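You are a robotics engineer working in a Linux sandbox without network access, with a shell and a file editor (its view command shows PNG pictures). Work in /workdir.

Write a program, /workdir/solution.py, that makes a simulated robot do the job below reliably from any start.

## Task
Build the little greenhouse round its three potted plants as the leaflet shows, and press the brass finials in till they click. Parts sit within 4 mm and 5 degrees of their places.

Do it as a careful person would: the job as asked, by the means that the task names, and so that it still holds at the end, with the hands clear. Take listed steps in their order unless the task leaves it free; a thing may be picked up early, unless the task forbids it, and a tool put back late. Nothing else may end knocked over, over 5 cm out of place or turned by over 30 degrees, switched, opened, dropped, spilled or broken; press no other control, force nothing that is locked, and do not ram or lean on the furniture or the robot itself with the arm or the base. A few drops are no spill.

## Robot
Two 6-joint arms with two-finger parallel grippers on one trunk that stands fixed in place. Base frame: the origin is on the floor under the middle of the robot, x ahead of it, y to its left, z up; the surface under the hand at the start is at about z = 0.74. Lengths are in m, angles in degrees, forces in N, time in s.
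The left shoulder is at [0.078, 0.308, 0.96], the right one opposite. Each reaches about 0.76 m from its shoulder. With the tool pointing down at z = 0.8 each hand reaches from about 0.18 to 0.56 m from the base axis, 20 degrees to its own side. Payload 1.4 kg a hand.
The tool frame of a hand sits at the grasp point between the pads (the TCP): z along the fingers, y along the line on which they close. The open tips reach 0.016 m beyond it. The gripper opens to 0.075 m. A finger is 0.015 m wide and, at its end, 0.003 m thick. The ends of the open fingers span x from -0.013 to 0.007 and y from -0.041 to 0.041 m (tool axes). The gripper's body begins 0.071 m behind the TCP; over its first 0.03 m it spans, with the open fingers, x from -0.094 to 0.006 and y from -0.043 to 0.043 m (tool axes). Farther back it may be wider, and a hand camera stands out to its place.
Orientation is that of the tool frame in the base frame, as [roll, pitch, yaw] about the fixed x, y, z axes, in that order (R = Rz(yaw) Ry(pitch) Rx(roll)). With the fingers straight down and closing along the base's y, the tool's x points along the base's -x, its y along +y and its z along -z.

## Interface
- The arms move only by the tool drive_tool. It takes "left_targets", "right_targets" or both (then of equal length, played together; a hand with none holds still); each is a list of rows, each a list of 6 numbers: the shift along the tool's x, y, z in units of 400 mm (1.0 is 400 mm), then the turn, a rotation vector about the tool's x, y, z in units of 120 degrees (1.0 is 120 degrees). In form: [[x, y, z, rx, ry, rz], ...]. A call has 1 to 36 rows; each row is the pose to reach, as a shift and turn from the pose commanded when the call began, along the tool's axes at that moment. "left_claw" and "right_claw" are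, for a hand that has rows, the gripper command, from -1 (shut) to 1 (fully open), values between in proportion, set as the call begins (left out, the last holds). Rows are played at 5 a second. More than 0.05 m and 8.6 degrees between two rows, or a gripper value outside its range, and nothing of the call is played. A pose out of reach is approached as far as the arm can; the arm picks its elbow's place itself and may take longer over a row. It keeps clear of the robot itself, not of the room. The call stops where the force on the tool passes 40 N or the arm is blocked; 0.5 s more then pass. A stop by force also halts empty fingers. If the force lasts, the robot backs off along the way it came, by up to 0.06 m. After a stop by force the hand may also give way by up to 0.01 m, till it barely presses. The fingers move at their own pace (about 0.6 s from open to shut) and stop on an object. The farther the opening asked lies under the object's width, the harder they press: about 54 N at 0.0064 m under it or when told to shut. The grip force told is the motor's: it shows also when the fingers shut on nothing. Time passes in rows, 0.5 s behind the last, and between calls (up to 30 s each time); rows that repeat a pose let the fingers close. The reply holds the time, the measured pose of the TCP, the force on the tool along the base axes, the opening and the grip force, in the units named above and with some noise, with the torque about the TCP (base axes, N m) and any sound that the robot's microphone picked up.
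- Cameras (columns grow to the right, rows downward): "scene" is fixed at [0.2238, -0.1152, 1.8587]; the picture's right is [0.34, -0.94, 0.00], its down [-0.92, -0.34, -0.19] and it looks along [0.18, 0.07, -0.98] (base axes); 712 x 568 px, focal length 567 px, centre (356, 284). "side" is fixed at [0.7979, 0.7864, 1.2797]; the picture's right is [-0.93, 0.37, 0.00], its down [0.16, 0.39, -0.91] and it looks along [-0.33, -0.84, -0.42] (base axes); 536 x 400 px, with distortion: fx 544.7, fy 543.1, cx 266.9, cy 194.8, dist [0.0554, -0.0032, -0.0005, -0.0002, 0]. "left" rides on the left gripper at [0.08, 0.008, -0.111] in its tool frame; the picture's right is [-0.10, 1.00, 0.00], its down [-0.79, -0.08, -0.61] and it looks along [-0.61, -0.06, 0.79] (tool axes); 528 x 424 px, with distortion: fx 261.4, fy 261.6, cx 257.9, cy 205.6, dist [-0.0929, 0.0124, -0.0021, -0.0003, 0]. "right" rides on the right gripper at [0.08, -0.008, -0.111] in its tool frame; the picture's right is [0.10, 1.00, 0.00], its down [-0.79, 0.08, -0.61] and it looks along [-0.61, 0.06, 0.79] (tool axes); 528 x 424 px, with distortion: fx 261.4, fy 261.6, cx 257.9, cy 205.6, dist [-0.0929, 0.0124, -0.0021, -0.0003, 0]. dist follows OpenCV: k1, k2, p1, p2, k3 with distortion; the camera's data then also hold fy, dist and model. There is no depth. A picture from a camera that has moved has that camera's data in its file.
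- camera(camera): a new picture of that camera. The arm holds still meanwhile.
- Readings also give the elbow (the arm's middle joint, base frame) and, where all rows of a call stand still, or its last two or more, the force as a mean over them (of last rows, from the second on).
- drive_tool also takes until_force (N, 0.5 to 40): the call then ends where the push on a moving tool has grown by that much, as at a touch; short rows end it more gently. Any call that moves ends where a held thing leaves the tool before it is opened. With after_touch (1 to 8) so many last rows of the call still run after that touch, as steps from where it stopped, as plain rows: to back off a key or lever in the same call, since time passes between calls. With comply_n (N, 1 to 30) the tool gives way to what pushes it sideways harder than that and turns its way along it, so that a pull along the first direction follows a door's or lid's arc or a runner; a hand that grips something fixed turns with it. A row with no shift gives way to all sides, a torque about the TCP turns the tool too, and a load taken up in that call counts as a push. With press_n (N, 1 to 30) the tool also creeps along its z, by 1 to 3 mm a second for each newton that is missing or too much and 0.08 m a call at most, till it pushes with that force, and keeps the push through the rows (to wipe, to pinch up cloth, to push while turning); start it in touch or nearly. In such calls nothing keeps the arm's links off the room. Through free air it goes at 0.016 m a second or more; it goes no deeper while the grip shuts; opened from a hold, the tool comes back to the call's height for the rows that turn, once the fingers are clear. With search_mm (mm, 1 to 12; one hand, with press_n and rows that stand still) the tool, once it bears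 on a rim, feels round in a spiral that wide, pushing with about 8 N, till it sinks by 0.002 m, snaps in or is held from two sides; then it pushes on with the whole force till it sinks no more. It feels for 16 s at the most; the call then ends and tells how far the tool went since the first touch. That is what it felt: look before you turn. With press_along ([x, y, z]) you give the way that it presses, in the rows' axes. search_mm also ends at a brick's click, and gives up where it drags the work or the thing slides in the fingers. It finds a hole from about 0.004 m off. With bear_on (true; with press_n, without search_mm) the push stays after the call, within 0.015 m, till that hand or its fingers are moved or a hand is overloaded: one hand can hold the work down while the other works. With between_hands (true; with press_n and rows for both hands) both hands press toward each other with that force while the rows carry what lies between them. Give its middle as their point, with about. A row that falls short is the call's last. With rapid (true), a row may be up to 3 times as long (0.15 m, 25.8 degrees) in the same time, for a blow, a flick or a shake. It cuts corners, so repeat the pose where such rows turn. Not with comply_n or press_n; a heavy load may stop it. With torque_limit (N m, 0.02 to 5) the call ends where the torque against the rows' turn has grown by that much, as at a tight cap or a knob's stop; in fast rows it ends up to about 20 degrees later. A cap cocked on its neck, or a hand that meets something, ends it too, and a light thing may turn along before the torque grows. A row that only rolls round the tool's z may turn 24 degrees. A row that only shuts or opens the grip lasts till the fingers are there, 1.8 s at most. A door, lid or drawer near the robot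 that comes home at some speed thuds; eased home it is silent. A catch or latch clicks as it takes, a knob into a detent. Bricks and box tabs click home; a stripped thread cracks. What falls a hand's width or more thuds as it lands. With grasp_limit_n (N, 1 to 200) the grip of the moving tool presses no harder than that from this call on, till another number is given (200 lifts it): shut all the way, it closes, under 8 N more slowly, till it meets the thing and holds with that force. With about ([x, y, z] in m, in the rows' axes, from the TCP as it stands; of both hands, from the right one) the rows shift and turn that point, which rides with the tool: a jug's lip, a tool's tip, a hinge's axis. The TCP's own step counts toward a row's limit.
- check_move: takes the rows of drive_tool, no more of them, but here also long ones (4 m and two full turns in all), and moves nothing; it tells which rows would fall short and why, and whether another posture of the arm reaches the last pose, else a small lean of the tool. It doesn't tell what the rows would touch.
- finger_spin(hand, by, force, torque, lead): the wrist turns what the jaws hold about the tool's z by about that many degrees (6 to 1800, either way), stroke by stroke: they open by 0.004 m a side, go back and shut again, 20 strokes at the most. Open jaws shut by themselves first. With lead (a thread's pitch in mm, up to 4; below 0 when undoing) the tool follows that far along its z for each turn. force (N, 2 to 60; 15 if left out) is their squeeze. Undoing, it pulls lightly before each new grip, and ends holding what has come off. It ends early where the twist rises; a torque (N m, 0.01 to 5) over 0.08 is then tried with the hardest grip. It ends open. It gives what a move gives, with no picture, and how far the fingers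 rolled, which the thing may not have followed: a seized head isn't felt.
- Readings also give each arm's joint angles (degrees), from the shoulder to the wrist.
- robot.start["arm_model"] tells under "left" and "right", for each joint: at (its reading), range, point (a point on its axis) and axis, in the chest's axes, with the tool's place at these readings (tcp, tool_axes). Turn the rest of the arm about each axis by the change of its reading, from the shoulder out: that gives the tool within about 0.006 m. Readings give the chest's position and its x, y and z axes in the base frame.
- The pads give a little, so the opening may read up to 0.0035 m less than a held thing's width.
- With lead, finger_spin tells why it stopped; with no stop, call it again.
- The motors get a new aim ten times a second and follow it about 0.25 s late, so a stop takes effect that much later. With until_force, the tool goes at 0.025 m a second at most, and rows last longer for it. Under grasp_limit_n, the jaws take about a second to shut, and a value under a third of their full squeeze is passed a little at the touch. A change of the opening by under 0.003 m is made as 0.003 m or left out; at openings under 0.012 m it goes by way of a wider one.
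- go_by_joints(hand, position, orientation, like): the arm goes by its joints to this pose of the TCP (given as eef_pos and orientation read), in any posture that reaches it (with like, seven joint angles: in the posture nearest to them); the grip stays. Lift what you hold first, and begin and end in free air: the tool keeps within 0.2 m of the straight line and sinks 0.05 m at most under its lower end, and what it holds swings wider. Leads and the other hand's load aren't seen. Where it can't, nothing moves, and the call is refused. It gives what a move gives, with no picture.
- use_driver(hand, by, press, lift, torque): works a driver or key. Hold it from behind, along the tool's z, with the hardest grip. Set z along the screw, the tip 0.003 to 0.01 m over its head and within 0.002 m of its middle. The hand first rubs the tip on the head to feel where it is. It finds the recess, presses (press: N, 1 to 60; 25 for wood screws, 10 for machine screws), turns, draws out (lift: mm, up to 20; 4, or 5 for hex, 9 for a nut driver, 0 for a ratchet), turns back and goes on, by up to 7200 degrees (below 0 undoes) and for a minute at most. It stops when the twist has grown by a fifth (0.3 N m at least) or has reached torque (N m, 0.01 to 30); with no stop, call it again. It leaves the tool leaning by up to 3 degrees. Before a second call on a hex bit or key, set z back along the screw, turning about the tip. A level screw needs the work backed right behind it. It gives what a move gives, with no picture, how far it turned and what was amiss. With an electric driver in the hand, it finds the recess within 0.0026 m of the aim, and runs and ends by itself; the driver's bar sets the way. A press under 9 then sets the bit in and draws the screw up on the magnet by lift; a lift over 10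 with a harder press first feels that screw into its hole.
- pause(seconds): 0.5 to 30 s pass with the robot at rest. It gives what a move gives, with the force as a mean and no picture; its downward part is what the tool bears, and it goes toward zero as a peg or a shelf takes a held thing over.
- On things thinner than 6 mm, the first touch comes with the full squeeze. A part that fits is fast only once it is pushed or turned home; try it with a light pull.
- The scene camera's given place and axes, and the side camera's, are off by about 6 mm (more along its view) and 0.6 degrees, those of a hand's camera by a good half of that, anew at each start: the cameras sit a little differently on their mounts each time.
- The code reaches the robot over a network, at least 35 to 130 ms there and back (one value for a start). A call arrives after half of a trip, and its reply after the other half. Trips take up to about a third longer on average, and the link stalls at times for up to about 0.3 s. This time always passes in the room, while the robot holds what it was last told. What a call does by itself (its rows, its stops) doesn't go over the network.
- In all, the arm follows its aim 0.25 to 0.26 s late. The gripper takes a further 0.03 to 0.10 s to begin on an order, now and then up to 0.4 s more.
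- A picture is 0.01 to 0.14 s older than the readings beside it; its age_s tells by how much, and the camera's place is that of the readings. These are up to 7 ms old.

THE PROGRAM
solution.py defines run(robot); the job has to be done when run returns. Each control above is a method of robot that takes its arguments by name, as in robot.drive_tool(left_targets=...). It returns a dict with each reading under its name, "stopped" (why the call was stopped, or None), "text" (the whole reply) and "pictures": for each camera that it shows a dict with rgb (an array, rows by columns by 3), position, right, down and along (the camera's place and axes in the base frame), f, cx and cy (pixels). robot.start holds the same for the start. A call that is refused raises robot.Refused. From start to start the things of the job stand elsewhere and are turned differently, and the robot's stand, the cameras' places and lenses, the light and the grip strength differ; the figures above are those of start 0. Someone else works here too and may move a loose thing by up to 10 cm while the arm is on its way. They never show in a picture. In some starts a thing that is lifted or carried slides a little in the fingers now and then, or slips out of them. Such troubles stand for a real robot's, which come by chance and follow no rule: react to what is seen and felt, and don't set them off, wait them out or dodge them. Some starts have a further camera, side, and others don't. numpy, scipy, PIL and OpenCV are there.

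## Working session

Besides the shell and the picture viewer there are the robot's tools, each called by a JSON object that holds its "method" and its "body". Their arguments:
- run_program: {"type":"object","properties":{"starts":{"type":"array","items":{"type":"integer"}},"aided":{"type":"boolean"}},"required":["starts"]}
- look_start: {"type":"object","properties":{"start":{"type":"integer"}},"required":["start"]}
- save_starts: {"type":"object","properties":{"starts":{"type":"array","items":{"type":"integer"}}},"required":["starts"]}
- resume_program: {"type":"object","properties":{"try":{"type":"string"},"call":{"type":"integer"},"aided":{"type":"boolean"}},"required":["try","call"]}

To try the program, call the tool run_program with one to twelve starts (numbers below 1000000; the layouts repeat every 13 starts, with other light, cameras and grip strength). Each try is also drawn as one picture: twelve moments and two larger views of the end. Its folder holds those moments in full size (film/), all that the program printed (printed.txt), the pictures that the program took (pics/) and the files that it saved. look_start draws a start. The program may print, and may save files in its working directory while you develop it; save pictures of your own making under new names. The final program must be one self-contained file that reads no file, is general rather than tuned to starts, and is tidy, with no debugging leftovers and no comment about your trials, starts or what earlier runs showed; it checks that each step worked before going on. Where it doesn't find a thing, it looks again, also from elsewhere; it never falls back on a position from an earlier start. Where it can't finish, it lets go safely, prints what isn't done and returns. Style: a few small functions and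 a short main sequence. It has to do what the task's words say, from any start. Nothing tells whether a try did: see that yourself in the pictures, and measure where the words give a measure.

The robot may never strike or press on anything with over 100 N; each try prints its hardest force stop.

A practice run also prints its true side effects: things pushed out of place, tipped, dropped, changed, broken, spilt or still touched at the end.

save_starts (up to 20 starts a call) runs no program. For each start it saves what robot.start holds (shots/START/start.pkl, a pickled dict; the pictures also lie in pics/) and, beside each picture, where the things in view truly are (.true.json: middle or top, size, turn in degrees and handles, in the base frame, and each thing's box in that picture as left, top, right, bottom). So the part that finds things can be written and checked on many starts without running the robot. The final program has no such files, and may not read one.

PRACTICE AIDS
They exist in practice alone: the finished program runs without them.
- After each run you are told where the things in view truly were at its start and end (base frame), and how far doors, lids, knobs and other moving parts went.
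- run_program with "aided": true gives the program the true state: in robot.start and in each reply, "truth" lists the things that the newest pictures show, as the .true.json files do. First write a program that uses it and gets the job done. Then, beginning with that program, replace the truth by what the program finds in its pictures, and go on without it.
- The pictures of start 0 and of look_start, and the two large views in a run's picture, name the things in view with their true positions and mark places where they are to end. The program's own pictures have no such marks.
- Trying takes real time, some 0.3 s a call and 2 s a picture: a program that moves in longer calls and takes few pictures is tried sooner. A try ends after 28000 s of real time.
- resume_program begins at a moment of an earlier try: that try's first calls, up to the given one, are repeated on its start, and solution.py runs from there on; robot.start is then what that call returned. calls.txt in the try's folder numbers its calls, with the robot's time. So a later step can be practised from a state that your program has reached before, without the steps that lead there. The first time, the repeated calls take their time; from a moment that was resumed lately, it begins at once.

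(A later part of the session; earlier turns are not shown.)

```bash
cd /workdir && cat src/c_shapes.py src/d_arm.py
```

```text
# ---------------------------------------------------------------- the kit: measures in mm, about the middle of the base on the mat

SQUARE, ROUND = rectangle(-1, 1, -1, 1), circle(0, 0, 1, 24)
BOTH = (-1, 1)
CORNERS = [(46 * a, 80 * b) for a in BOTH for b in BOTH]
MAT_TOP, TABLE_DEPTH, ROOF_PITCH = 0.749, 0.009, 31.8


def mat_shape():
    outline = rectangle(-215, 145, -400, 400)
    racks = [block(10, 365, 220, 34, 0, 17, "wood"), block(-162.5, 365, 81, 30, 0, 9, "wood")]
    racks += [block(x + 4.95 * s, 225, 6, 70, 0, 16, "wood") for x in (110, 58, 6, -46) for s in BOTH]
    racks += [block(x + 6.35 * s, 225, 6, 80, 0, 10, "wood") for x in (-105, -165) for s in BOTH]
    return Shape([slab(outline, -0.1, 0, "mat"), slab(outline, -9, -0.1, "wood")] + racks)


def base_shape():
    holes = [block(x, y, 9, 9, 21, 21.05, "hole") for x, y in CORNERS]
    rings = [slab(circle(0, y, radius, 24), low, high, material) for y in (-48, 0, 48)
             for radius, low, high, material in ((21.6, 21, 22.6, "grey"), (16.5, 22.6, 22.65, "wood"))]
    return Shape([block(0, 0, 132, 200, 0, 21, "wood")] + holes + rings)


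def pot_shape(colour):
    return Shape(turned([(0, 15), (38, 21.2)], colour, ROUND) + [slab(ROUND * 18.7, 38, 38.05, "hole")]
                 + turned([(38, 15), (50, 18), (59, 9)], "clutter", circle(0, 0, 1, 8)))


def post_shape():
    quarters = [block(5.35 * a, 5.35 * b, 7.3, 7.3, 16, 115.7, "white") for a in BOTH for b in BOTH]
    tenons = [(0, 3.2), (2, 4.6), (16, 4.6)], [(115.7, 4.6), (130, 4.6), (132, 3.2)]
    return Shape(quarters + [block(0, 0, 9.2, 9.2, 16, 115.7, "hole")] + [s for t in tenons for s in turned(t, "white", SQUARE)])


def pane_shape(width, mullions):
    sides = [block(0, s * (width - 6.4) / 2, 2.6, 6.4, 0, 99, "frame") for s in BOTH]
    rails = [block(0, 0, 2.6, width - 12.8, z, z + 4, "frame") for z in (0, 95)]
    return Shape(sides + rails + [block(0, y, 2.6, 2, 4, 95, "frame") for y in mullions] + [block(0, 0, 2.4, width, 0, 99, "glass")])


def eaves_shape():
    bars = [block(46 * s, 0, 24, 184, 0, 12, "white") for s in BOTH] + [block(0, 73.5 * s, 68, 37, 0, 12, "white") for s in BOTH]
    holes = [block(x, y, 10, 10, -0.05, 12.05, "hole") for x, y in CORNERS]
    return Shape(bars + holes + [block(0, 66 * s, 51, 6.2, 12, 12.05, "hole") for s in BOTH])


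def gable_shape():
    solids = [block(0, 0, 6, 48, 0, 10, "white"), block(0, 0, 6, 13.6, 10, 44, "white"), slab(circle(0, 27, 7.5), -3.05, 3.05, "frame", 0)]
    for s in BOTH:
        solids += [slab([(6.8 * s, 10), (61.5 * s, 10), (61.5 * s, 19.7), (6.8 * s, 53.6)], -3, 3, "white", 0),
                   block(0, 64.75 * s, 6, 6.5, 10, 24.6, "white")]
    return Shape(solids)


def ridge_shape():
    ends = [block(0, 77.5 * s, 12, 15, 0, 4, "white") for s in BOTH] + [block(0, 76 * s, 4.6, 4.6, 18, 18.05, "hole") for s in BOTH]
    return Shape([block(0, 0, 12, 170, 4, 18, "white"), block(0, 0, 12, 124, 0, 4, "white")] + ends)


def finial_shape():
    return Shape(turned([(0, 1.5), (1, 1.9), (8, 1.9), (8, 5.4), (9.5, 5.4), (11, 3), (15, 6), (23, 6), (27, 1.9), (34, 0.6)], "brass"))


def roof_shape():
    frame = [block(0, 78 * s, 58, 4, 0, 2.8, "frame") for s in BOTH] + [block(27 * s, 0, 4, 152, 0, 2.8, "frame") for s in BOTH]
    frame += [block(0, 26 * s, 50, 2, 0, 2.8, "frame") for s in BOTH]
    return Shape(frame + turned([(2.8, 4), (9, 4), (9, 6.1), (18, 6.1)], "brass") + [block(0, 0, 58, 160, 0, 2.6, "glass")])


def surroundings():
    """The table, the leaning leaflet and the things beside the mat, as far as the arms have to keep off them."""
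    leaflet = slab([(155, -9), (450, -9), (450, 260), (330, 260)], -400, 340, "clutter", 1)
    neighbours = [slab(rectangle(-20, 500, 425, 900), -9, 45, "glass"), slab(rectangle(-20, 500, 530, 900), -9, 215, "glass")]
    return Shape([slab(rectangle(-260, 500, -408, 1200), -45, -9, "table"), leaflet] + neighbours)


TRUNK = Shape([slab(rectangle(-120, 158, -435, 435), 770, 868, "clutter"), block(0, 0, 150, 150, 0, 1700, "clutter")]
              + [slab(circle(60, 300 * s, 55, 8), 860, 1000, "clutter") for s in BOTH])


class Kind:
    """A sort of part: its shape, how many turns about its z leave it as it is, the points by which it meets its place,
    and its pinches: point, closing axis, width, how far the tips go past the point, and cost."""

    def __init__(self, shape, turns, feet, pinches, spacing=9, skews=(0,), drops=(0,)):
        self.shape, self.turns = shape, pose(R=turn(Z, np.arange(turns) * 360 / turns))
        self.feet, self.pinches, self.skews, self.drops = mm(*feet), pinches, np.array(skews), mm(*drops)
        steps = [np.linspace(a, b, int((b - a) * 1000 / spacing) + 2) for a, b in zip(shape.low, shape.high)]
        grid = np.array(list(itertools.product(*steps)))
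        points = np.vstack([grid[shape.distance(grid) < 0.0005], shape.corners[::max(1, len(shape.corners) // 40)]])
        self.balls = np.c_[points, np.full(len(points), 0.002)]


def pane_kind(width, mullions, skews):
    top = [((0, y, z), X, 3, 8, y / 60 + (z - 88) / 12) for y in np.arange(0, width / 2 - 10, 12) for z in (88, 95)]
    side = [((0, width / 2 - 9, z), X, 3, 8, 1) for z in (30, 55, 80)]
    return Kind(pane_shape(width, mullions), 2, [(0, s * width / 2, 0) for s in BOTH], top + side, 14, skews, (0, 9, 18))


KINDS = {colour: Kind(pot_shape(colour), 24, [(0, 0, 0)], [((0, 0, 33), Y, 41, 9, 0)]) for colour in ("blue", "red", "yellow")}
KINDS.update(
    post=Kind(post_shape(), 4, [(0, 0, 0)], [((0, 0, z), Y, 18, 13, abs(z - 80) / 70) for z in (35, 55, 75, 92, 106)]),
    wide=pane_kind(150, (-25, 25), range(-20, 21, 4)),
    narrow=pane_kind(82, (0,), (0,)),
    eaves=Kind(eaves_shape(), 2, [(x, y, 0) for x, y in CORNERS],
               [((46, y, 7), X, 24, 5, abs(y) / 50) for y in (-36, -18, 0, 18, 36)]
               + [((x, 73.5, 7), Y, 37, 5, 0.4 + abs(x) / 50) for x in (-15, 0, 15)], 12),
    gable=Kind(gable_shape(), 2, [(0, 24 * s, 0) for s in BOTH],
               [((0, y, z), X, 6, 9, y / 30) for y, z in ((0, 32), (12, 38), (26, 31), (45, 21))]),
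    ridge=Kind(ridge_shape(), 2, [(0, 66 * s, 0) for s in BOTH], [((0, y, 11), X, 12, 7, y / 45) for y in (0, 20, 45, 72)]),
    finial=Kind(finial_shape(), 24, [(0, 0, 0)], [((0, 0, 19), Y, 12, 4, 0)]),
    roof=Kind(roof_shape(), 2, [(29 * a, 66 * b, 0) for a in BOTH for b in BOTH],
              [((0, 0, 14), turn(Z, a) @ X, 12, 6, 0) for a in range(0, 180, 15)]
              + [((x, 71, 1.4), Z, 3, 8, 1.5) for x in (-12, 12)] + [((20, y, 1.4), Z, 3, 8, 1) for y in (-50, 50)], 14))


def roof_place(side):
    slope = turn(Y, side * ROOF_PITCH)
    return pose(mm(61.2 * side, 0, 143) - slope @ mm(29 * side, 0, 0), slope)


# The leaflet's steps in order: what goes where, and how far above its place a part comes free.
STEPS = [("red", pose(mm(0, 0, 21)), 4), ("blue", pose(mm(0, 48, 21)), 4), ("yellow", pose(mm(0, -48, 21)), 4)]
STEPS += [("post", pose(mm(x, y, 5)), 16) for x, y in CORNERS[::-1]]
STEPS += [("wide", pose(mm(46 * s, 0, 21)), 116) for s in (1, -1)]
STEPS += [("narrow", pose(mm(0, 80 * s, 21), turn(Z, 90)), 116) for s in BOTH]
STEPS += [("eaves", pose(mm(0, 0, 121)), 16)]
STEPS += [("gable", pose(mm(0, 66 * s, 123), turn(Z, 90)), 10) for s in BOTH]
STEPS += [("ridge", pose(mm(0, 0, 163)), 14)]
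STEPS += [("finial", pose(mm(0, 76 * s, 173)), 8) for s in BOTH]
STEPS += [("roof", roof_place(s), 8) for s in (1, -1)]

RACKED = [("post", mm(x, 365, 1)) for x in (-80, -20, 40, 100)]
RACKED += [(kind, mm(x, 225, 0)) for kind, xs in (("wide", (110, 58)), ("narrow", (6, -46)), ("gable", (-105, -165))) for x in xs]
LOOSE = ["blue", "red", "yellow", "eaves", "ridge", "roof", "roof", "finial", "finial"]

# ---------------------------------------------------------------- the hand and arm: what they hide and what they may touch

# Sections of a finger along the tool's z: its extent in x, and its inner and outer face beyond half the opening.
FINGER = np.array([[16, -5.3, 5.2, 0, 2.7], [6, -14.5, 5.2, -0.1, 4.2], [-6, -25.8, 5.2, 0.5, 6.5], [-18, -36.5, 5.2, 1.2, 9.8],
                   [-30, -48.5, 5.2, 2, 15.3], [-42, -67, 5.2, 2.7, 20.4], [-52, -86, 5.2, 3.3, 24.1], [-62, -90, 5.2, 3.5, 27]])
OPEN = 0.075


def finger_balls():
    rows = []
    for z, count in ((14.6, 3), (8, 4), (0, 4), (-8, 5), (-18, 5), (-29, 5), (-41, 5), (-53, 6)):
        low, high, inner, outer = (np.interp(-z, -FINGER[:, 0], column) for column in FINGER.T[1:])
        radius = (outer - inner) / 2
        rows += [(x, inner + radius, z, radius) for x in np.linspace(low + radius, high - radius, count)]
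    return np.array(rows) / 1000


FINGER_BALLS = finger_balls()
PALM_BALLS = np.array([(x, y, -76, 14) for x in (-81, -56, -32, -7) for y in (-34, -11, 11, 34)]
                      + [(-44, 0, z, 34) for z in (-110, -140)] + [(x, 0, -121, 10) for x in (5, 25, 45, 65)] + [(86, 0, -119, 21)]) / 1000
LINK_BALLS = {1: mm((0, 0, 130, 50), (0, 0, 200, 50), (0, 0, 264, 55)),
              2: mm((60, 0, 60, 48), (120, 0, 60, 42), (180, 0, 60, 42), (245, 0, 60, 45)),
              3: mm((40, 0, 45, 38), (74, 0, 50, 38), (74, 0, 0, 38))}


def finger_shape(side):
    sections = [np.insert(rectangle(low, high, side * inner, side * outer), 2, z, 1) for z, low, high, inner, outer in FINGER]
    return Shape([(a, b, "finger") for a, b in zip(sections, sections[1:])])


FINGERS = [finger_shape(s) for s in BOTH]
PALM = Shape([block(-44, 0, 102, 96, -92, -60, "clutter"), slab(circle(-44, 0, 34, 8), -170, -92, "clutter"),
              block(30, 0, 90, 16, -129, -115, "clutter"), block(87, 0, 30, 40, -137, -116, "clutter")])
LINKS = {1: Shape([block(0, 0, 80, 90, 0, 300, "clutter")]), 2: Shape([block(125, 0, 320, 76, 20, 100, "clutter")]),
         3: Shape([block(55, 0, 110, 72, -36, 86, "clutter")])}
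MOUNTS = {"left": pose(mm(80, 8, -111), rot(np.radians([-28.4, -31.35, 91.8]))),
          "right": pose(mm(80, -8, -111), rot(np.radians([-30.5, -27.7, 81.15])))}


def carried(T, balls):
    centres = apply(T, balls[..., :3])
    return np.concatenate([centres, np.broadcast_to(balls[..., 3:], centres.shape[:-1] + (1,))], -1)


def hand_balls(T, opening):
    """Balls (x, y, z, radius) that fill the hand at each of the tool poses."""
    finger = FINGER_BALLS + np.asarray(opening)[..., None, None] * (0, 0.5, 0, 0)
    return np.concatenate([carried(T, finger), carried(T, finger * (1, -1, 1, 1)), carried(T, PALM_BALLS)], -2)


def hand_bodies(opening=OPEN):
    palm = Body("hand", PALM)
    return [palm] + [Body("finger", shape, palm, pose(s * opening / 2 * Y)) for s, shape in zip(BOTH, FINGERS)]


def clearance(balls, bodies, enough=0.03):
    """For each set of balls (sets x balls x 4), the least distance to the bodies, up to what is enough."""
    flat = balls.reshape(-1, 4)
    gaps = np.full(len(flat), enough)
    reach = flat[:, 3] + enough
    for body in bodies:
        T, shape = body.pose, body.shape
        middle, half = apply(T, shape.middle)[0], np.abs(T[:3, :3]) @ (shape.high - shape.middle)
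        near = np.flatnonzero(np.abs(flat[:, 2] - middle[2]) < half[2] + reach)
        for axis in (1, 0):
            near = near[np.abs(flat[near, axis] - middle[axis]) < half[axis] + reach[near]]
        for some in np.array_split(near, len(near) // 20000 + 1) if len(near) else ():
            gaps[some] = np.minimum(gaps[some], shape.distance(apply(inv(T), flat[some, :3])) - flat[some, 3])
    return gaps.reshape(balls.shape[:-1]).min(-1)


# ---------------------------------------------------------------- an arm: where it truly is, and moving it against its friction

class Errors:
    """A Kalman filter for how an arm differs from its readings: where it stands, and several terms for each joint."""

    # Degrees for: offset, play, a remainder that holds only nearby, sag, and waves along the joint's range.
    SPREAD = np.radians([2.0, 0.07, 0.25, 0.5, 0.4, 0.4, 0.15, 0.15])
    PLAY, NEARBY = 1, 2

    def __init__(self, hand):
        self.hand = hand
        self.mean = np.zeros(6 + 6 * len(self.SPREAD))
        self.joints = self.mean[6:].reshape(6, -1)
        self.joints[:, self.PLAY] = np.radians(-0.14)
        self.cov = np.diag(np.r_[mm(8, 8, 3), np.radians([0.1, 0.1, 0.6]), np.tile(self.SPREAD, 6)] ** 2)

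    @property
    def stand(self):
        return nudge(self.mean[:6])

    def terms(self, q, strain=0.0):
        one = np.ones_like(q)
        lever = jacobian(self.hand, q)[..., 2, :] / 0.5
        return np.stack([one, one * strain, one, lever, np.sin(q), np.cos(q), np.sin(3 * q), np.cos(3 * q)], -1)

    def offset(self, q, strain=0.0):
        return (self.terms(q, strain) * self.joints).sum(-1)

    def travel(self, change):
        """The nearby remainder fades as the joints move on."""
        keep = np.exp(-norm(change) / np.radians(40)) * 0.99
        nearby = np.arange(6 + self.NEARBY, len(self.mean), len(self.SPREAD))
        self.mean[nearby] *= keep
        self.cov[nearby] *= keep
        self.cov[:, nearby] *= keep
        self.cov[nearby, nearby] += (1 - keep ** 2) * self.SPREAD[self.NEARBY] ** 2

    def slopes(self, q, strain):
        """The tool's shift and turn, in its own axes, for each unknown."""
        T = fk(self.hand, q)
        stand = np.block([[np.eye(3), np.cross(np.eye(3), T[:3, 3]).T], [np.zeros((3, 3)), np.eye(3)]])
        joints = (jacobian(self.hand, q)[..., None] * self.terms(q, strain)).reshape(6, -1)
        return np.kron(np.eye(2), T[:3, :3].T) @ np.c_[stand, joints]

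    def learn(self, slopes, before, after, twist):
        gain = self.cov @ slopes.T @ np.linalg.inv(before)
        self.mean += gain @ twist
        self.cov -= gain @ (before - after) @ gain.T


class Arm:
    """Joint angles here are those of the links, as well as they are known; aims are what the motors are told."""

    STIFFNESS = np.array([80, 80, 80, 12, 12, 12.0])

    def __init__(self, shop, hand):
        self.shop, self.hand, self.errors = shop, hand, Errors(hand)
        self.body, *self.fingers = hand_bodies()
        self.links = {k: Body("link", shape) for k, shape in LINKS.items()}
        self.bodies = [self.body] + self.fingers + list(self.links.values())
        self.eye = Body("eye", None, self.body, MOUNTS[hand])
        self.lag = np.radians([[0.5, 1.4, 1.1, 1.0, 0.75, 0.7]] * 2)
        self.held = self.reading = self.aim = None

    def read(self, reply):
        q = np.radians(np.delete(reply[self.hand + "_joint angles"], 2) - JOINT_ZERO) * JOINT_SIGNS[self.hand]
        J = jacobian(self.hand, q)[:3]
        q = q + J.T @ np.linalg.solve(J @ J.T + 0.012 * np.eye(3), reply[self.hand + "_eef_pos"] - fk(self.hand, q)[:3, 3])
        if self.reading is None:
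            self.reading = self.aim = q
        self.errors.travel(q - self.reading)
        self.reading, self.opening = q, reply[self.hand + "_opening"]
        self.force = np.array(reply[self.hand + "_force"])
        self.update()

    def update(self):
        self.strain = np.tanh((self.aim - self.reading) / np.radians(0.15))
        self.q = self.reading + self.errors.offset(self.reading, self.strain)
        self.show(self.q)

    def show(self, q):
        """Put the arm's bodies at these joint angles."""
        frames = self.frames(q)
        self.body.put(None, frames[-1])
        for k, link in self.links.items():
            link.put(None, frames[k])
        for s, finger in zip(BOTH, self.fingers):
            finger.put(self.body, pose(s * self.opening / 2 * Y))

    def frames(self, q):
        stand = self.errors.stand
        return [stand @ T for T in chain(self.hand, q)]

    def ik(self, T):
        return ik(self.hand, inv(self.errors.stand) @ T)

    def room(self, q):
        return np.minimum(room(q - self.errors.joints[:, 0]), np.degrees(q[..., 2] - LOW[2]) + 2)

    def balls(self, q, opening):
        """Balls that fill the hand and the links, and how far the camera keeps from its own arm."""
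        frames = self.frames(q)
        hand = hand_balls(frames[-1], opening)
        links = np.concatenate([carried(frames[k], balls) for k, balls in LINK_BALLS.items()], -2)
        own = norm(links[..., :3] - hand[..., -1:, :3]) - links[..., 3] - hand[..., -1:, 3]
        return np.concatenate([hand, links[..., 1:, :]], -2), own.min(-1)

    def sync(self):
        """Make the aim known by sending the arm to where it is."""
        T = fk(self.hand, self.reading)
        angles = Rotation.from_matrix(T[:3, :3]).as_euler("xyz", degrees=True)
        self.aim = self.reading
        self.shop.call("go_by_joints", hand=self.hand, position=T[:3, 3].tolist(), orientation=angles.tolist())

    def play(self, aims, opening=None, **options):
        """Send the motors through these aims, a row each. False if the robot stopped on the way."""
        rows, last = [], self.aim
        for aim in np.clip(aims, LOW - np.radians(4) * np.eye(6)[2], HIGH):
            step = twist_of(inv(fk(self.hand, last)) @ fk(self.hand, aim))
            count = int(max(norm(step[:3]) / 0.045, norm(step[3:]) / np.radians(7.8))) + 1
            rows += list(np.linspace(last, aim, count + 1)[1:])
            last = aim
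        if opening is not None:
            options[self.hand + "_claw"] = float(np.clip(2 * opening / OPEN - 1, -1, 1))
        for some in np.array_split(np.array(rows), (len(rows) + 35) // 36):
            twists = twist_of(inv(fk(self.hand, self.aim)) @ fk(self.hand, some)) / np.repeat([0.4, np.radians(120)], 3)
            self.aim = some[-1]
            if self.shop.call("drive_tool", **{self.hand + "_targets": twists.tolist()}, **options)["stopped"]:
                self.sync()
                return False
        return True

    def motors(self, q):
        return q - self.errors.offset(q - self.errors.joints[:, 0])

    def slack(self):
        return self.aim - self.motors(self.q)

    def aims_for(self, path):
        """Aims that lead each joint by its lag in the way it is going."""
        slack = self.slack()
        lean, leans = np.clip(slack / np.where(slack > 0, *self.lag), -1, 1), []
        for step in np.diff(np.vstack([self.q, path]), axis=0):
            lean = np.clip(lean + step / np.radians(0.03), -1, 1)
            leans.append(lean)
        return self.motors(path) + np.array(leans) * np.where(np.array(leans) > 0, *self.lag), lean

    def follow(self, path, opening=None, free=True):
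        """Go along joint angles. In free air, learn from the end of the move how far each joint lags."""
        aims, lean = self.aims_for(np.vstack([path, path[-1]]))
        done = self.play(aims, opening)
        if done and free:
            for lag, s in zip(self.lag, (1, -1)):
                lag += 0.6 * (lean == s) * np.clip(s * self.slack() - lag, -0.01, 0.01)
            self.lag = np.clip(self.lag, np.radians(0.1), np.radians(3.5))
        return done

    def paced(self, corners, pace=0.04):
        """Rows along straight joint moves through the corners, slower at both ends."""
        q = np.vstack([np.linspace(a, b, 20) for a, b in zip(corners, corners[1:])])
        T = fk(self.hand, q)
        steps = twist_of(inv(T[:-1]) @ T[1:])
        way = np.r_[0, np.cumsum(np.max([norm(steps[:, :3]), 0.32 * norm(steps[:, 3:]), 0.25 * np.abs(np.diff(q, axis=0)).max(1)], 0))]
        marks = [0.0]
        while marks[-1] < way[-1] or len(marks) < 2:
            marks.append(marks[-1] + min(pace, 0.01 + 0.8 * marks[-1], 0.007 + 0.45 * (way[-1] - marks[-1])))
        return np.stack([np.interp(marks[1:], way, column) for column in q.T], 1)

    def straight(self, T, pace):
        """Joint angles along a straight move of the tool."""
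        start = self.body.pose
        twist = twist_of(inv(start) @ T)
        count = int(max(norm(twist[:3]), 0.3 * norm(twist[3:])) / pace) + 1
        return self.ik(start @ nudge(np.linspace(0, 1, count + 1)[1:, None] * twist))

    def line(self, T, pace=0.01, opening=None, free=True):
        return self.follow(self.straight(T, pace), opening, free)

    def grip(self, opening, force=200):
        return self.play([self.aim] * (2 if force > 60 else 6), opening, grasp_limit_n=force)

    def misses(self, T, points):
        """How far points of the tool frame have to go yet for the tool to be at a pose."""
        return apply(T, points) - apply(self.body.pose, points)

    def settle(self, T, points, within, tries=6):
        """Bring the tool to a pose so that the points are right within so much, sideways and in height.
        Every joint that is moved sticks and slips a little, so each try moves only those that are worth it."""
        scatter = np.radians([0.06, 0.12, 0.14, 0.25, 0.16, 0.22])
        weights = 1 / np.array([within[0], within[0], within[1]])
        for _ in range(tries):
            here = self.body.pose
            miss = np.r_[(self.misses(T, points) * weights).ravel() / np.sqrt(len(points)), rotvec(T @ inv(here)) / within[2]]
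            if norm(miss) < 1:
                return True
            J = jacobian(self.hand, self.q)
            moves = J[:3].T + np.cross(J[3:].T, (apply(here, points) - here[:3, 3])[:, None])
            A = np.vstack([(moves * weights).transpose(0, 2, 1).reshape(-1, 6) / np.sqrt(len(points)), J[3:] / within[2]])
            options = []
            for used in itertools.product((0, 1), repeat=6):
                step = np.linalg.solve((A * used).T @ (A * used) + 400 * np.eye(6), (A * used).T @ miss)
                options.append((norm(miss - A @ step) ** 2 + (norm(A.T) ** 2 * scatter ** 2) @ used + 1e9 * (not any(used)), list(step)))
            if not self.follow(self.q + np.array(min(options)[1])[None]):
                break
        return False
```

```bash
cd /workdir && cat src/e_shop.py src/f_plan.py dev/off.py dev/g3.py dev/view.py
```

```text
# ---------------------------------------------------------------- the workplace: what is where, looking at it, and getting about in it

class Trouble(Exception):
    """A step did not work as planned; the caller looks again and tries anew."""


class Part(Body):
    def __init__(self, name, parent, local, unsure):
        super().__init__(name, KINDS[name].shape)
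        self.kind, self.home, self.shown = KINDS[name], None, 0.0
        self.put(parent, local, unsure)


class Shop:
    def __init__(self, robot):
        self.robot, self.random = robot, np.random.default_rng(0)
        self.arms = [Arm(self, hand) for hand in HANDS]
        for arm in self.arms:
            arm.read(robot.start)
        self.mat, self.trunk = Body("mat", mat_shape()), Body("trunk", TRUNK)
        self.base, self.room = Body("base", base_shape(), self.mat), Body("room", surroundings(), self.mat)
        self.parts = []

    def call(self, control, **arguments):
        reply = getattr(self.robot, control)(**arguments)
        for arm in self.arms:
            arm.read(reply)
        return reply

    def other(self, arm):
        return self.arms[arm is self.arms[0]]

    def standing(self, but=None):
        """All that is not carried."""
        return [self.mat, self.base, self.room, self.trunk] + [p for p in self.parts if p.parent is self.mat and p is not but]

    def obstacles(self, arm):
        other = self.other(arm)
        return self.standing() + other.bodies + [other.held] * bool(other.held)

    def everything(self):
        return [self.mat, self.base, self.room, self.trunk] + self.parts + self.arms[0].bodies + self.arms[1].bodies

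    def view(self, arm):
        return View(self.robot.camera(camera=arm.hand)["pictures"][arm.hand], arm.eye)

    def look(self, arms, wanted=()):
        """Take pictures from these hands, and fit the hands and the parts in sight to them."""
        views, scene = [self.view(arm) for arm in arms], self.everything()
        movers = [arm for arm in self.arms if arm in arms or arm.held in wanted]
        slopes = [arm.errors.slopes(arm.q, arm.strain) for arm in movers]
        for arm, H in zip(movers, slopes):
            arm.body.doubt = H @ arm.errors.cov @ H.T + doubt(0.1, 0.02)
        known = [self.mat, self.base] + [p for p in self.parts if p.parent is self.mat and p not in wanted and norm(np.diag(p.doubt)[:3]) < 1e-5]
        for arm, view in zip(arms, views):
            if np.trace(arm.body.doubt[:3, :3]) > 0.003 ** 2:
                rough_fit(arm.body, outlines([view], known, scene, 8))
        for part in wanted:
            rough_fit(part, outlines(views, [part], scene, 5), np.diag(np.diag(part.doubt)) + doubt(1.5, 0.5))
        for reaches, spacing in (((5.0, 3.0), 6), ((3.0, 2.0, 1.5), 4)):
            lines = outlines(views, known, scene, 1.5 * spacing) + outlines(views, wanted, scene, 0.75 * spacing)
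            free = [arm.body for arm in movers] + [p for p in self.parts if any(o.body is p for o in lines)]
            left = fine_fit(free, lines, reaches)
        for part in self.parts:
            part.shown = support([o for o in lines if o.body is part])
        blocks = [left[6 * i:6 * i + 6, 6 * i:6 * i + 6] for i in range(len(free))]
        for part, block_left in zip(free[len(movers):], blocks[len(movers):]):
            part.put(part.parent, part.local if part.shown > 0.3 else part.expected, block_left + doubt(0.25, 0.25) if part.shown > 0.3 else part.doubt)
        for arm, H, block_left in zip(movers, slopes, blocks):
            arm.errors.learn(H, arm.body.doubt, block_left, twist_of(inv(arm.body.expected) @ arm.body.local))
            arm.update()
        return all(part.shown > 0.45 for part in wanted)

    def gaps(self, arm, q, opening, bodies):
        """How far the arm and its load keep from the bodies, at each set of joint angles."""
        balls, own = arm.balls(q, opening)
        if arm.held:
            T = arm.frames(q)[-1] @ arm.held.local
            balls = np.concatenate([balls, carried(T, arm.held.kind.balls)], -2)
            if arm.held.name in ("blue", "red", "yellow"):
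                own = np.where(T[..., 2, 2] > np.cos(np.radians(18)), own, -1)
        return np.minimum(clearance(balls, bodies), own + 0.02)

    def route(self, arm, goal, opening):
        """Corners of a clear way to the goal: straight if possible, else the shortest among some random raised ones."""
        bodies, start = self.obstacles(arm), arm.q
        ends = self.gaps(arm, np.array([start, goal]), opening, bodies)
        lift = np.array([0, -1, 0.1, 0.9, 0, 0])
        for spread in (0, 0.05, 0.12, 0.2, 0.3, 0.45):
            count = 80 if spread else 1
            shares = self.random.uniform((0, 0.7), (0.3, 1), (count, 2))[..., None]
            vias = start + shares * (goal - start) + spread * self.random.normal(size=(count, 2, 6))
            vias += (0.35 + spread) * bool(spread) * self.random.uniform(size=(count, 2, 1)) * lift
            vias = np.clip(vias, np.minimum(LOW + 0.12, np.minimum(start, goal)), np.maximum(HIGH - 0.12, np.maximum(start, goal)))
            ways = np.concatenate([np.broadcast_to(start, (count, 1, 6)), vias, np.broadcast_to(goal, (count, 1, 6))], 1)
            ways = ways[np.argsort(norm(np.diff(ways, axis=1) * (1, 1, 1, 0.6, 0.5, 0.3)).sum(1))]
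            for some in np.array_split(ways, (count + 7) // 8):
                q = np.concatenate([np.linspace(some[:, k], some[:, k + 1], n, axis=1) for k, n in enumerate((14, 26, 14))], 1)
                tips = fk(arm.hand, q)[..., :3, 3]
                needed = np.minimum(ends[0] + 0.2 * norm(tips - tips[:, :1]), ends[1] + 0.2 * norm(tips - tips[:, -1:])) - 0.003
                clear = np.all(self.gaps(arm, q, opening, bodies) >= np.minimum(needed, 0.022), 1)
                if clear.any():
                    return some[clear.argmax()]
        return None

    def go(self, arm, goal, opening=None):
        """Bring an arm to these joint angles, with the other one out of the way if need be."""
        other, width = self.other(arm), max(arm.opening, opening or 0)
        if self.gaps(arm, goal[None], width, other.bodies)[0] < 0.025 and not other.held:
            self.park(other)
        corners = self.route(arm, goal, width)
        if corners is None and norm(other.q - self.resting(other)) > 0.2 and not other.held:
            self.park(other)
            corners = self.route(arm, goal, width)
        if corners is None or not arm.follow(arm.paced(corners), opening):
            raise Trouble(f"no clear way for the {arm.hand} arm")

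    def resting(self, arm):
        return np.radians([38 * SIDE[arm.hand], 0, -5, 75, 0, 0])

    def park(self, arm):
        corners = self.route(arm, self.resting(arm), arm.opening)
        if corners is None or not arm.follow(arm.paced(corners)):
            raise Trouble(f"the {arm.hand} arm cannot get clear")

    def watch(self, arm, points, keep_off=(), near=0.2):
        """Bring an arm's camera to where it sees the points best, clear of the given balls."""
        count, middle = 1500, points.mean(0)
        back = turn(Z, self.random.uniform(0, 360, count)) @ turn(Y, self.random.uniform(15, 78, count)) @ Z
        side = unit(np.cross(Z, back))
        aimed = np.stack([side, np.cross(-back, side), -back], -1) @ turn(Z, self.random.uniform(-180, 180, count)) @ turn(X, -19)
        q = np.vstack([arm.q, arm.ik(pose(middle + back * self.random.uniform(near, near + 0.14, (count, 1)), aimed) @ inv(arm.eye.local))])
        q = q[(arm.room(q) > 6) | (np.arange(len(q)) == 0)]
        balls, own = arm.balls(q, 0.0)
        clear = (own > 0.01) & (clearance(balls, self.standing() + list(keep_off), 0.04) > 0.03)
        if not clear.any():
            return False
        q, eyes = q[clear], arm.frames(q[clear])[-1] @ arm.eye.local
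        seen = apply(inv(eyes), points)
        framed = (np.abs(seen[..., 0]) < 0.75 * seen[..., 2]) & (np.abs(seen[..., 1] + 0.38 * seen[..., 2]) < 0.32 * seen[..., 2])
        costs = 6 * norm(seen).mean(1) + 4 * (1 - framed.mean(1)) + 0.25 * norm(q - arm.q) + 0.4 * (norm(q - arm.q) > 0)
        costs += 1.5 * (unit(eyes[:, :3, 3] - middle)[:, 2] - 0.6) ** 2
        best = np.argsort(costs)[:60]
        for i in best:
            rays = points - eyes[i, :3, 3]
            costs[i] += 4 * np.mean(cast(self.standing() + list(keep_off), eyes[i, :3, 3], unit(rays))[0] < norm(rays) - 0.02)
        goal = q[best[costs[best].argmin()]]
        if norm(goal - arm.q) > 0:
            self.go(arm, goal, 0.0)
        return True


# ---------------------------------------------------------------- choosing grips

STANDOFF, PASSING, PARKING = 0.035, 4.0, 3.0


class Grips:
    """Tool poses in a part's frame, each with the width between the pads, a cost, and the skew at which it is taken."""

    def __init__(self, poses, widths, costs, skews=None):
        self.poses, self.widths, self.costs = poses, widths, costs
        self.skews = np.zeros(len(poses)) if skews is None else skews

    def __getitem__(self, which):
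        which = np.atleast_1d(which)
        return Grips(self.poses[which], self.widths[which], self.costs[which], self.skews[which])

    def __len__(self):
        return len(self.poses)

    def times(self, count):
        return self[np.tile(np.arange(len(self)), count)]

    def turned(self, turns):
        more = self.times(len(turns))
        more.poses = (turns[:, None] @ self.poses).reshape(-1, 4, 4)
        return more

    def skewed(self, skews):
        more = self.times(len(skews))
        more.skews = np.repeat(skews, len(self))
        return more

    def taken(self):
        return self.poses @ pose(R=turn(X, self.skews))

    def opening(self):
        return np.minimum(self.widths + 0.018 + 0.0007 * np.abs(self.skews), OPEN)


def grips_of(kind):
    """Every pinch of a kind from all round its closing axis, where the fingers keep off the part."""
    poses, widths, costs = [], [], []
    for (point, axis, width, bite, cost), s in itertools.product(kind.pinches, BOTH):
        ahead = -X if axis[2] else -Z
        R = np.c_[np.cross(s * axis, ahead), s * axis, ahead] @ turn(Y, np.arange(-180, 180, 7.5))
        poses += list(pose(mm(*point), R) @ pose(mm(0, 0, bite - 16)))
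        widths, costs = widths + [width / 1000] * len(R), costs + [cost] * len(R)
    grips = Grips(np.array(poses), np.array(widths), np.array(costs))
    balls = hand_balls(grips.poses, grips.widths + 0.008)
    deep = (np.arange(balls.shape[1]) >= 2 * len(FINGER_BALLS))
    part = [Body("part", kind.shape)]
    return grips[(clearance(balls[:, ~deep], part) > 0.002) & (clearance(balls[:, deep], part) > 0.008)]


def best_few(costs, count):
    order = np.argsort(costs)[:count]
    return order[np.isfinite(costs[order])]


def ease(arm, T, opening, bodies):
    """A cost for each tool pose that grows near the ends of the joints' ranges and near the bodies; infinite beyond."""
    q, costs = arm.ik(T), np.full(len(T), np.inf)
    left = arm.room(q)
    ok = np.flatnonzero(left > 3)
    if len(ok):
        balls, own = arm.balls(q[ok], np.broadcast_to(opening, len(T))[ok])
        gap = 1000 * np.minimum(clearance(balls, bodies, 0.01), own)
        costs[ok] = np.where(gap > 2, (np.maximum(10 - left[ok], 0) / 5) ** 2 + (np.maximum(9 - gap, 0) / 4) ** 2, np.inf)
    return costs


def ease_along(arm, T, shifts, opening, bodies, costs):
    """The worst ease on a passage, for the poses whose cost so far is finite."""
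    costs, opening = costs.copy(), np.broadcast_to(opening, len(T))
    for shift in shifts:
        ok = np.isfinite(costs)
        costs[ok] = np.maximum(costs[ok], ease(arm, pose(np.broadcast_to(shift, (len(T), 3))[ok]) @ T[ok], opening[ok], bodies))
    return costs


def ease_to_leave(arm, T, opening, bodies, costs, up=Z):
    """The best way for open fingers to come and go: backward, upward or between. Gives costs and ways."""
    ways = [unit(k * up - (1 - k) * T[:, :3, 2] + 1e-6) for k in (0.5, 1, 0)]
    tries = np.array([ease_along(arm, T, [way * STANDOFF * k for k in (1, 0.3, 0.65)], opening, bodies, costs) + 0.05 * i
                      for i, way in enumerate(ways)])
    return tries.min(0), np.array(ways)[tries.argmin(0), np.arange(len(T))]


class Plan:
    """How a part gets to its place: straight from a grip, by way of the other hand, or by way of a new spot on the mat."""

    def __init__(self, shop, part, place, depth):
        self.shop, self.part, self.kind, self.depth = shop, part, part.kind, depth
        self.goals = shop.mat.pose @ place @ self.kind.turns
        self.bodies, self.grips, self.memo = shop.standing(but=part), grips_of(part.kind), {}

    def remembered(self, key, work):
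        if key not in self.memo:
            self.memo[key] = work()
        return self.memo[key]

    def placing(self, arm, grips):
        """Cost of setting the part from each grip, with the best (turn of the goal, height of release) for it."""
        choices = list(itertools.product(self.goals, self.kind.drops))
        T = np.concatenate([pose(drop * Z) @ goal @ grips.poses for goal, drop in choices])
        drops, opening = np.repeat([drop for _, drop in choices], len(grips)), np.tile(grips.widths, len(choices))
        rises = [(share * (self.depth + 0.015 - drops))[:, None] * Z for share in (1, 0.5, 0.15)]
        costs = ease(arm, T, opening + 0.011, self.bodies)
        costs = ease_along(arm, T, rises, opening, self.bodies, costs)
        costs = ease_to_leave(arm, T, opening + 0.011, self.bodies + [Body("goal", self.kind.shape, None, self.goals[0])], costs)[0]
        ok = np.isfinite(costs)
        costs[ok] += 4 * np.abs(jacobian(arm.hand, arm.ik(T[ok]))[:, 2, 3:]).sum(1) + 80 * drops[ok] + (1 + T[ok, 2, 2]) / 2
        costs = costs.reshape(len(choices), -1)
        return costs.min(0) + grips.costs, [choices[i] for i in costs.argmin(0)]

    def picking(self, arm, grips, where):
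        """Cost of taking each grip on the part where it lies, and the way to come in."""
        T = pose(0.003 * Z) @ where @ grips.taken()
        bodies = self.bodies + [Body("part", self.kind.shape, None, where)] * (where.ndim == 2)
        costs = np.where(np.abs(T[:, 2, 1]) < 0.1 + 0.016 * np.abs(grips.skews), 0, np.inf)
        costs = ease_along(arm, T, [0 * Z, 0.03 * Z], grips.opening(), bodies, costs)
        costs, ways = ease_to_leave(arm, T, grips.opening(), bodies, costs)
        return costs + (grips.skews / 9) ** 2 + 0.5 * (grips.skews != 0), ways

    def worth(self, arm, passes):
        """The grips from which an arm does best, with that many passes allowed, and their costs."""
        def work():
            if passes:
                grips = self.grips[self.shop.random.permutation(len(self.grips))[:90]]
                costs = self.passing(arm, grips, passes)[0] + grips.costs
            else:
                grips, costs = self.grips, self.placing(arm, self.grips)[0]
            best = best_few(costs, 24)
            return grips[best], costs[best]
        return self.remembered((arm.hand, passes), work)

    def meetings(self, arm, count):
        """Random poses of a hand in the room in front of the robot, with its joints far from their ends."""
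        random = self.shop.random
        R = rot(unit(random.normal(size=(6 * count, 3))) * random.uniform(0, np.pi, (6 * count, 1))) @ turn(Y, 130)
        T = pose(random.uniform((0.25, -0.15, 0.93), (0.5, 0.2, 1.12), (6 * count, 3)), R)
        return T[arm.room(arm.ik(T)) > 15]

    def passing(self, arm, grips, passes):
        """Cost of going on from each grip by passing the part to the other hand, and that hand's grip."""
        other = self.shop.other(arm)
        takes, values = self.worth(other, passes - 1)
        takes, values = takes.turned(self.kind.turns), np.tile(values, len(self.kind.turns))
        meetings = self.remembered(arm.hand, lambda: self.meetings(arm, 200))
        costs, chosen = np.full(len(grips), np.inf), [None] * len(grips)
        for i in range(len(grips) if len(takes) else 0):
            relative = inv(grips.poses[i]) @ takes.poses
            gaps = clearance(hand_balls(relative, takes.opening()), hand_bodies(grips.widths[i] + 0.014), 0.035)
            totals = np.where(gaps > 0.016, values + PASSING + 100 * (0.035 - gaps), np.inf)
            for k in best_few(totals, 6):
                if np.sum(other.room(other.ik(meetings @ relative[k])) > 10) > 2:
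                    costs[i], chosen[i] = totals[k], takes[k]
                    break
        return costs, chosen

    def spots(self):
        """Free spots on the mat from which the part can go straight to its place, and their costs."""
        random, count = self.shop.random, 400
        lying = turn(Y, 90) if self.name == "finial" else np.eye(3)
        middle = np.c_[random.uniform((-0.19, -0.33), (0.06, 0.33), (count, 2)), np.full(count, np.abs(lying[2]) @ (self.kind.shape.high - self.kind.shape.middle))]
        spots = pose(middle, turn(Z, random.uniform(0, 360, count)) @ lying) @ pose(-self.kind.shape.middle)
        on_mat = np.all(np.abs(apply(spots, self.kind.balls[:, :3])[..., :2] - mm(-35, 0)) < mm(172, 392), (1, 2))
        spots = self.shop.mat.pose @ spots[on_mat]
        spots = spots[clearance(carried(pose(0.02 * Z) @ spots, self.kind.balls * (1, 1, 1, 0) + (0, 0, 0, 0.018)), self.bodies) > 0][:60]
        costs = np.full(len(spots), np.inf)
        for arm in self.shop.arms:
            grips, values = self.worth(arm, 0)
            grips, values = grips.turned(self.kind.turns), np.tile(values, len(self.kind.turns))
            if len(grips) and len(spots):
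                picks = self.picking(arm, grips.times(len(spots)), np.repeat(spots, len(grips), 0))[0]
                costs = np.minimum(costs, (picks.reshape(len(spots), -1) + values).min(1))
        best = best_few(costs, 16)
        return spots[best], costs[best]

    def parking(self, arm, grips):
        """Cost of going on from each grip by setting the part down elsewhere, and where."""
        spots, values = self.remembered("spots", self.spots) if self.name in LOOSE else ([], [])
        if not len(spots):
            return np.full(len(grips), np.inf), [None] * len(grips)
        spots, values = (spots[:, None] @ self.kind.turns).reshape(-1, 4, 4), np.repeat(values, len(self.kind.turns))
        tries = grips.times(len(spots))
        tries.skews[:] = 0
        costs = self.picking(arm, tries, np.repeat(spots, len(grips), 0))[0].reshape(len(spots), -1) + values[:, None]
        return costs.min(0) + PARKING, spots[costs.argmin(0)]

    @property
    def name(self):
        return self.part.name

    def onward(self, arm, grips, good_enough):
        """For each grip the cheapest way on, as (cost, what to do, how). Dearer ways are worked out only if needed."""
        ways = (("place", 0, lambda: self.placing(arm, grips)), ("park", PARKING, lambda: self.parking(arm, grips)),
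                ("pass", PASSING, lambda: self.passing(arm, grips, 1)), ("pass", 2 * PASSING, lambda: self.passing(arm, grips, 2)))
        best = [(np.inf, None, None)] * len(grips)
        for what, least, work in ways:
            if min(b[0] for b in best) > least + good_enough:
                costs, hows = work()
                best = [(c, what, how) if c < b[0] else b for c, how, b in zip(costs + (what != "place") * grips.costs / 2, hows, best)]
        return best

    def first_grip(self):
        """The arm, the grip and the way in with which to take the part up."""
        count = len(self.kind.turns) * len(self.kind.skews)
        grips, found = self.grips.turned(self.kind.turns).skewed(self.kind.skews), []
        floor = min(self.worth(arm, 0)[1].min(initial=np.inf) for arm in self.shop.arms)
        options = [(arm, *self.picking(arm, grips, self.part.pose)) for arm in self.shop.arms]
        for arm, costs, ways in options:
            totals = costs + np.tile(self.placing(arm, self.grips)[0], count)
            found += [(totals[i], arm, grips[i], ways[i]) for i in best_few(totals, 1)]
        for arm, costs, ways in options:
            some = best_few(costs + grips.costs + self.shop.random.uniform(0, 1.5, len(costs)), 40)
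            if len(some) and min([f[0] for f in found], default=np.inf) > floor + PARKING + costs.min():
                found += [(costs[i] + on[0], arm, grips[i], ways[i]) for i, on in zip(some, self.onward(arm, grips[some], floor + 2))]
        cost, arm, grip, way = min(found, key=lambda f: f[0], default=(np.inf,) * 4)
        if not np.isfinite(cost):
            raise Trouble(f"no grip on the {self.name} leads to its place")
        self.cost = cost
        return arm, grip, way
"""offline shop from saved starts"""
import time,sys,pickle,json,glob
for f in sorted(glob.glob('/workdir/src/[a-h]_*.py')): exec(compile(open(f).read(),f,'exec'))
np.set_printoptions(precision=2,suppress=True,linewidth=200)
NAMES={'corner post':'post','wide pane':'wide','narrow pane':'narrow','gable':'gable','eaves frame':'eaves','ridge bar':'ridge','roof pane':'roof','small aloe pot':'blue','small moss pot':'red','small houseleek pot':'yellow'}
def truth(start):
    T={}
    for f in glob.glob(f'/workdir/shots/{start%13}/pics/*.true.json'):
        for t in json.load(open(f))['things']: T[(t['name'],tuple(t['centre']))]=t
    w=max(t['centre'] for t in T.values() if t['name']=='wide pane')
    K=pose((w[0]-.11,w[1]-.225,.749))
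    return K,[(NAMES[t['name']],inv(K)@pose((*t['centre'][:2],t['foot_top_z'][0]),turn(Z,t['yaw']+90.))) for t in T.values()]
class Fake:
    def __init__(s,start): s.start=pickle.load(open(f'/workdir/shots/{start%13}/start.pkl','rb'))
def offline(start):
    shop=Shop(Fake(start));K,L=truth(start);shop.mat.put(None,K)
    shop.parts=[Part(n,shop.mat,pose(p),doubt(.5,.5)) for n,p in RACKED]+[Part(n,shop.mat,T,doubt(1,1)) for n,T in L if n in LOOSE]
    rng=np.random.default_rng(start)
    for n in ('roof','roof','finial','finial')[sum(p.name=='roof' for p in shop.parts):]:
        while 1:
            T=pose((rng.uniform(-.22,.1),rng.uniform(-.35,.35),.006*(n=='finial')),turn(Z,rng.uniform(0,360))@(turn(Y,90.) if n=='finial' else np.eye(3)))
            if clearance(carried(pose(.012*Z)@K@T,KINDS[n].balls)[None],shop.standing())[0]>.008:break
        shop.parts.append(Part(n,shop.mat,T,doubt(1,1)))
    return shop
exec(open('/workdir/dev/off.py').read())
for start in map(int,sys.argv[1:]):
    shop=offline(start);print('START',start,shop.mat.pose[:2,3])
    for name,place,depth in STEPS:
        t0=time.time();res=[]
        for part in [p for p in shop.parts if p.name==name and p.home is None]:
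            plan=Plan(shop,part,place,depth/1000)
            try: g=plan.first_grip();res.append((plan.cost,part,plan,g))
            except Trouble as e: pass
        if not res: print('  FAIL',name)
        else:
            c,part,plan,(arm,g,way)=min(res,key=lambda r:r[0]);s=f'  {name:7s}{c:5.1f} {arm.hand[0]} tilt {np.degrees(np.arccos(np.clip(-(part.pose@g.poses[0])[2,2],-1,1))):3.0f} skew {g.skews[0]:3.0f}'
            for k in range(4):
                c,what,how=plan.onward(arm,g,min(plan.worth(a,0)[1].min(initial=99) for a in shop.arms)+2)[0];s+=f' > {what} {c:.1f}'
                if what!='pass':break
                arm,g=shop.other(arm),how
            if what=='place': s+=f' tilt {np.degrees(np.arccos(np.clip(-(how[0]@g.poses[0])[2,2],-1,1))):3.0f} drop {how[1]*1000:.0f} at {g.poses[0,:3,3]*1000}'
            print(s,f'({time.time()-t0:.1f}s)')
        part.put(shop.mat,place,doubt(.5,.5));part.home=place
import pickle,cv2,numpy as np,sys
def pics(run):
    L=pickle.load(open(f'/workdir/runs/{run}/log.pkl','rb'))
    P={};last={}
    for l in L:
        if l['kind']=='pic': P[l['name']]={**last,**l}
        else: last=l
    return P
def bgr(l): return cv2.cvtColor(np.ascontiguousarray(l['pictures'][l['cam']]['rgb']),cv2.COLOR_RGB2BGR)
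def sheet(ims,out,cols=2,s=1.5,crop=None):
    o=[]
    for n,im in ims:
        if crop: im=im[crop[1]:crop[3],crop[0]:crop[2]]
        im=cv2.resize(im,None,fx=s,fy=s,interpolation=cv2.INTER_CUBIC); cv2.putText(im,str(n),(5,20),0,0.6,(0,255,255),2); o.append(im)
    h=max(i.shape[0] for i in o);w=max(i.shape[1] for i in o)
    o=[cv2.copyMakeBorder(i,0,h-i.shape[0],0,w-i.shape[1],0) for i in o]
    while len(o)%cols:o.append(o[0]*0)
    cv2.imwrite(out,np.vstack([np.hstack(o[i:i+cols]) for i in range(0,len(o),cols)]))
```

View /workdir/start0/pics/000_scene.png

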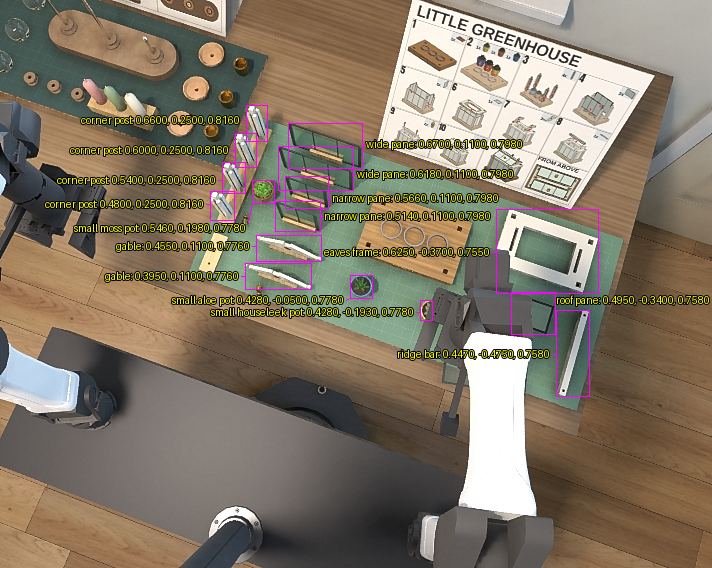

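```bash
cd /workdir && ls v runs runs/* | head -100; ls shots/0 shots/0/pics; cat dev/c3.py dev/c2.py
```

```text
runs:
002_start10
003_start1
004_start4
004_start9
005_start9
006_start1
007_start1
008_start1

runs/002_start10:
pics

runs/003_start1:
calls.txt
film
film.png
log.pkl
pics
printed.txt
solution.py

runs/004_start4:
calls.txt
film
film.png
log.pkl
pics
printed.txt
solution.py

runs/004_start9:
calls.txt
film
film.png
log.pkl
pics
printed.txt
solution.py

runs/005_start9:
calls.txt
film
film.png
log.pkl
pics
printed.txt
solution.py

runs/006_start1:
calls.txt
film
film.png
log.pkl
pics
printed.txt
solution.py

runs/007_start1:
calls.txt
film
film.png
log.pkl
pics
printed.txt
solution.py

runs/008_start1:
calls.txt
film
film.png
log.pkl
pics
printed.txt
solution.py

v:
a.png
b.png
c.png
d.png
m0.png
m1.png
m2.png
s0.png
shots/0:
pics
start.pkl

shots/0/pics:
000_left.json
000_left.png
000_left.true.json
000_right.json
000_right.png
000_right.true.json
000_scene.json
000_scene.png
000_scene.true.json
000_side.json
000_side.png
000_side.true.json
exec(open('/workdir/dev/b1.py').read().split("if __name__")[0])
S=make_shapes(D);kit,B,table=truth_world(S,1)
P=pics('006_start1');prev=None;rows={}
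for n,l in P.items():
    v,mov,L,scene=locate(l,B,table,prev); prev=inv(tcp_of(l,'right'))@mov.local
    qc=np.degrees(ik('right',l['cmd']));qr=np.degrees(ik('right',tcp_of(l,'right')));qj=np.degrees(joints_of(l,'right'));qt=np.degrees(ik('right',mov.local))
    rows[n]=(qc,qr,qj,qt,mov.local[:3,3],l['cmd'][:3,3],l['right_force'],l['right_torque'])
pickle.dump(rows,open('/workdir/dev/c3.pkl','wb'))
q0=np.degrees(ik('right',pose((0.40,-0.06,0.90),rz(30)@ry(-15)@np.diag([-1.,1,-1]))))
for n,(qc,qr,qj,qt,p,pc,F,M) in rows.items():
    if n.startswith('st'): print(n,np.round((qc-q0)[0],2),'read',qj-q0,'true-read',qt-qj)
    else: print(n,'lag',qj-qc,'true-cmd',qt-qc,(p-pc)*1000)
exec(open('/workdir/dev/b1.py').read().split("if __name__")[0])
S=make_shapes(D)
im=np.full((1000,1500,3),255,np.uint8)
for r,(run,st) in enumerate([('004_start9',9),('004_start4',4)]):
    kit,B,table=truth_world(S,st);P=pics(run);prev=None;Q=[];G=[];C=[];X=[]
    for n,l in P.items():
        if not n.startswith('stair'): continue
        v,mov,L,_=locate(l,B,table,prev)
        if prev is None: M0=v.eye.local
        prev=inv(mov.expected)@mov.local
        Q.append(ik('right',cam_pose(l['pictures']['right'])@inv(M0)));G.append(ik('right',v.eye.pose@inv(M0)));C.append(ik('right',l['cmd']))
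    Q,G,C=np.degrees(Q),np.degrees(G),np.degrees(C)
    E=G-Q;E-=E.mean(0)
    for j in range(6):
        f=lambda a:(int(125+250*j+(a[0]-Q[:,j].mean())*30),int(250+500*r-a[1]*500))
        for y in(-.2,0,.2): cv2.line(im,f((Q[:,j].mean()-3,y)),f((Q[:,j].mean()+3,y)),(200,200,200))
        for k in range(len(Q)):
            cv2.circle(im,f((Q[k,j],E[k,j])),3,(255-10*k,0,10*k),-1)
            if k: cv2.line(im,f((Q[k-1,j],E[k-1,j])),f((Q[k,j],E[k,j])),(0,150,0))
cv2.imwrite('/workdir/v/a.png',im)
```

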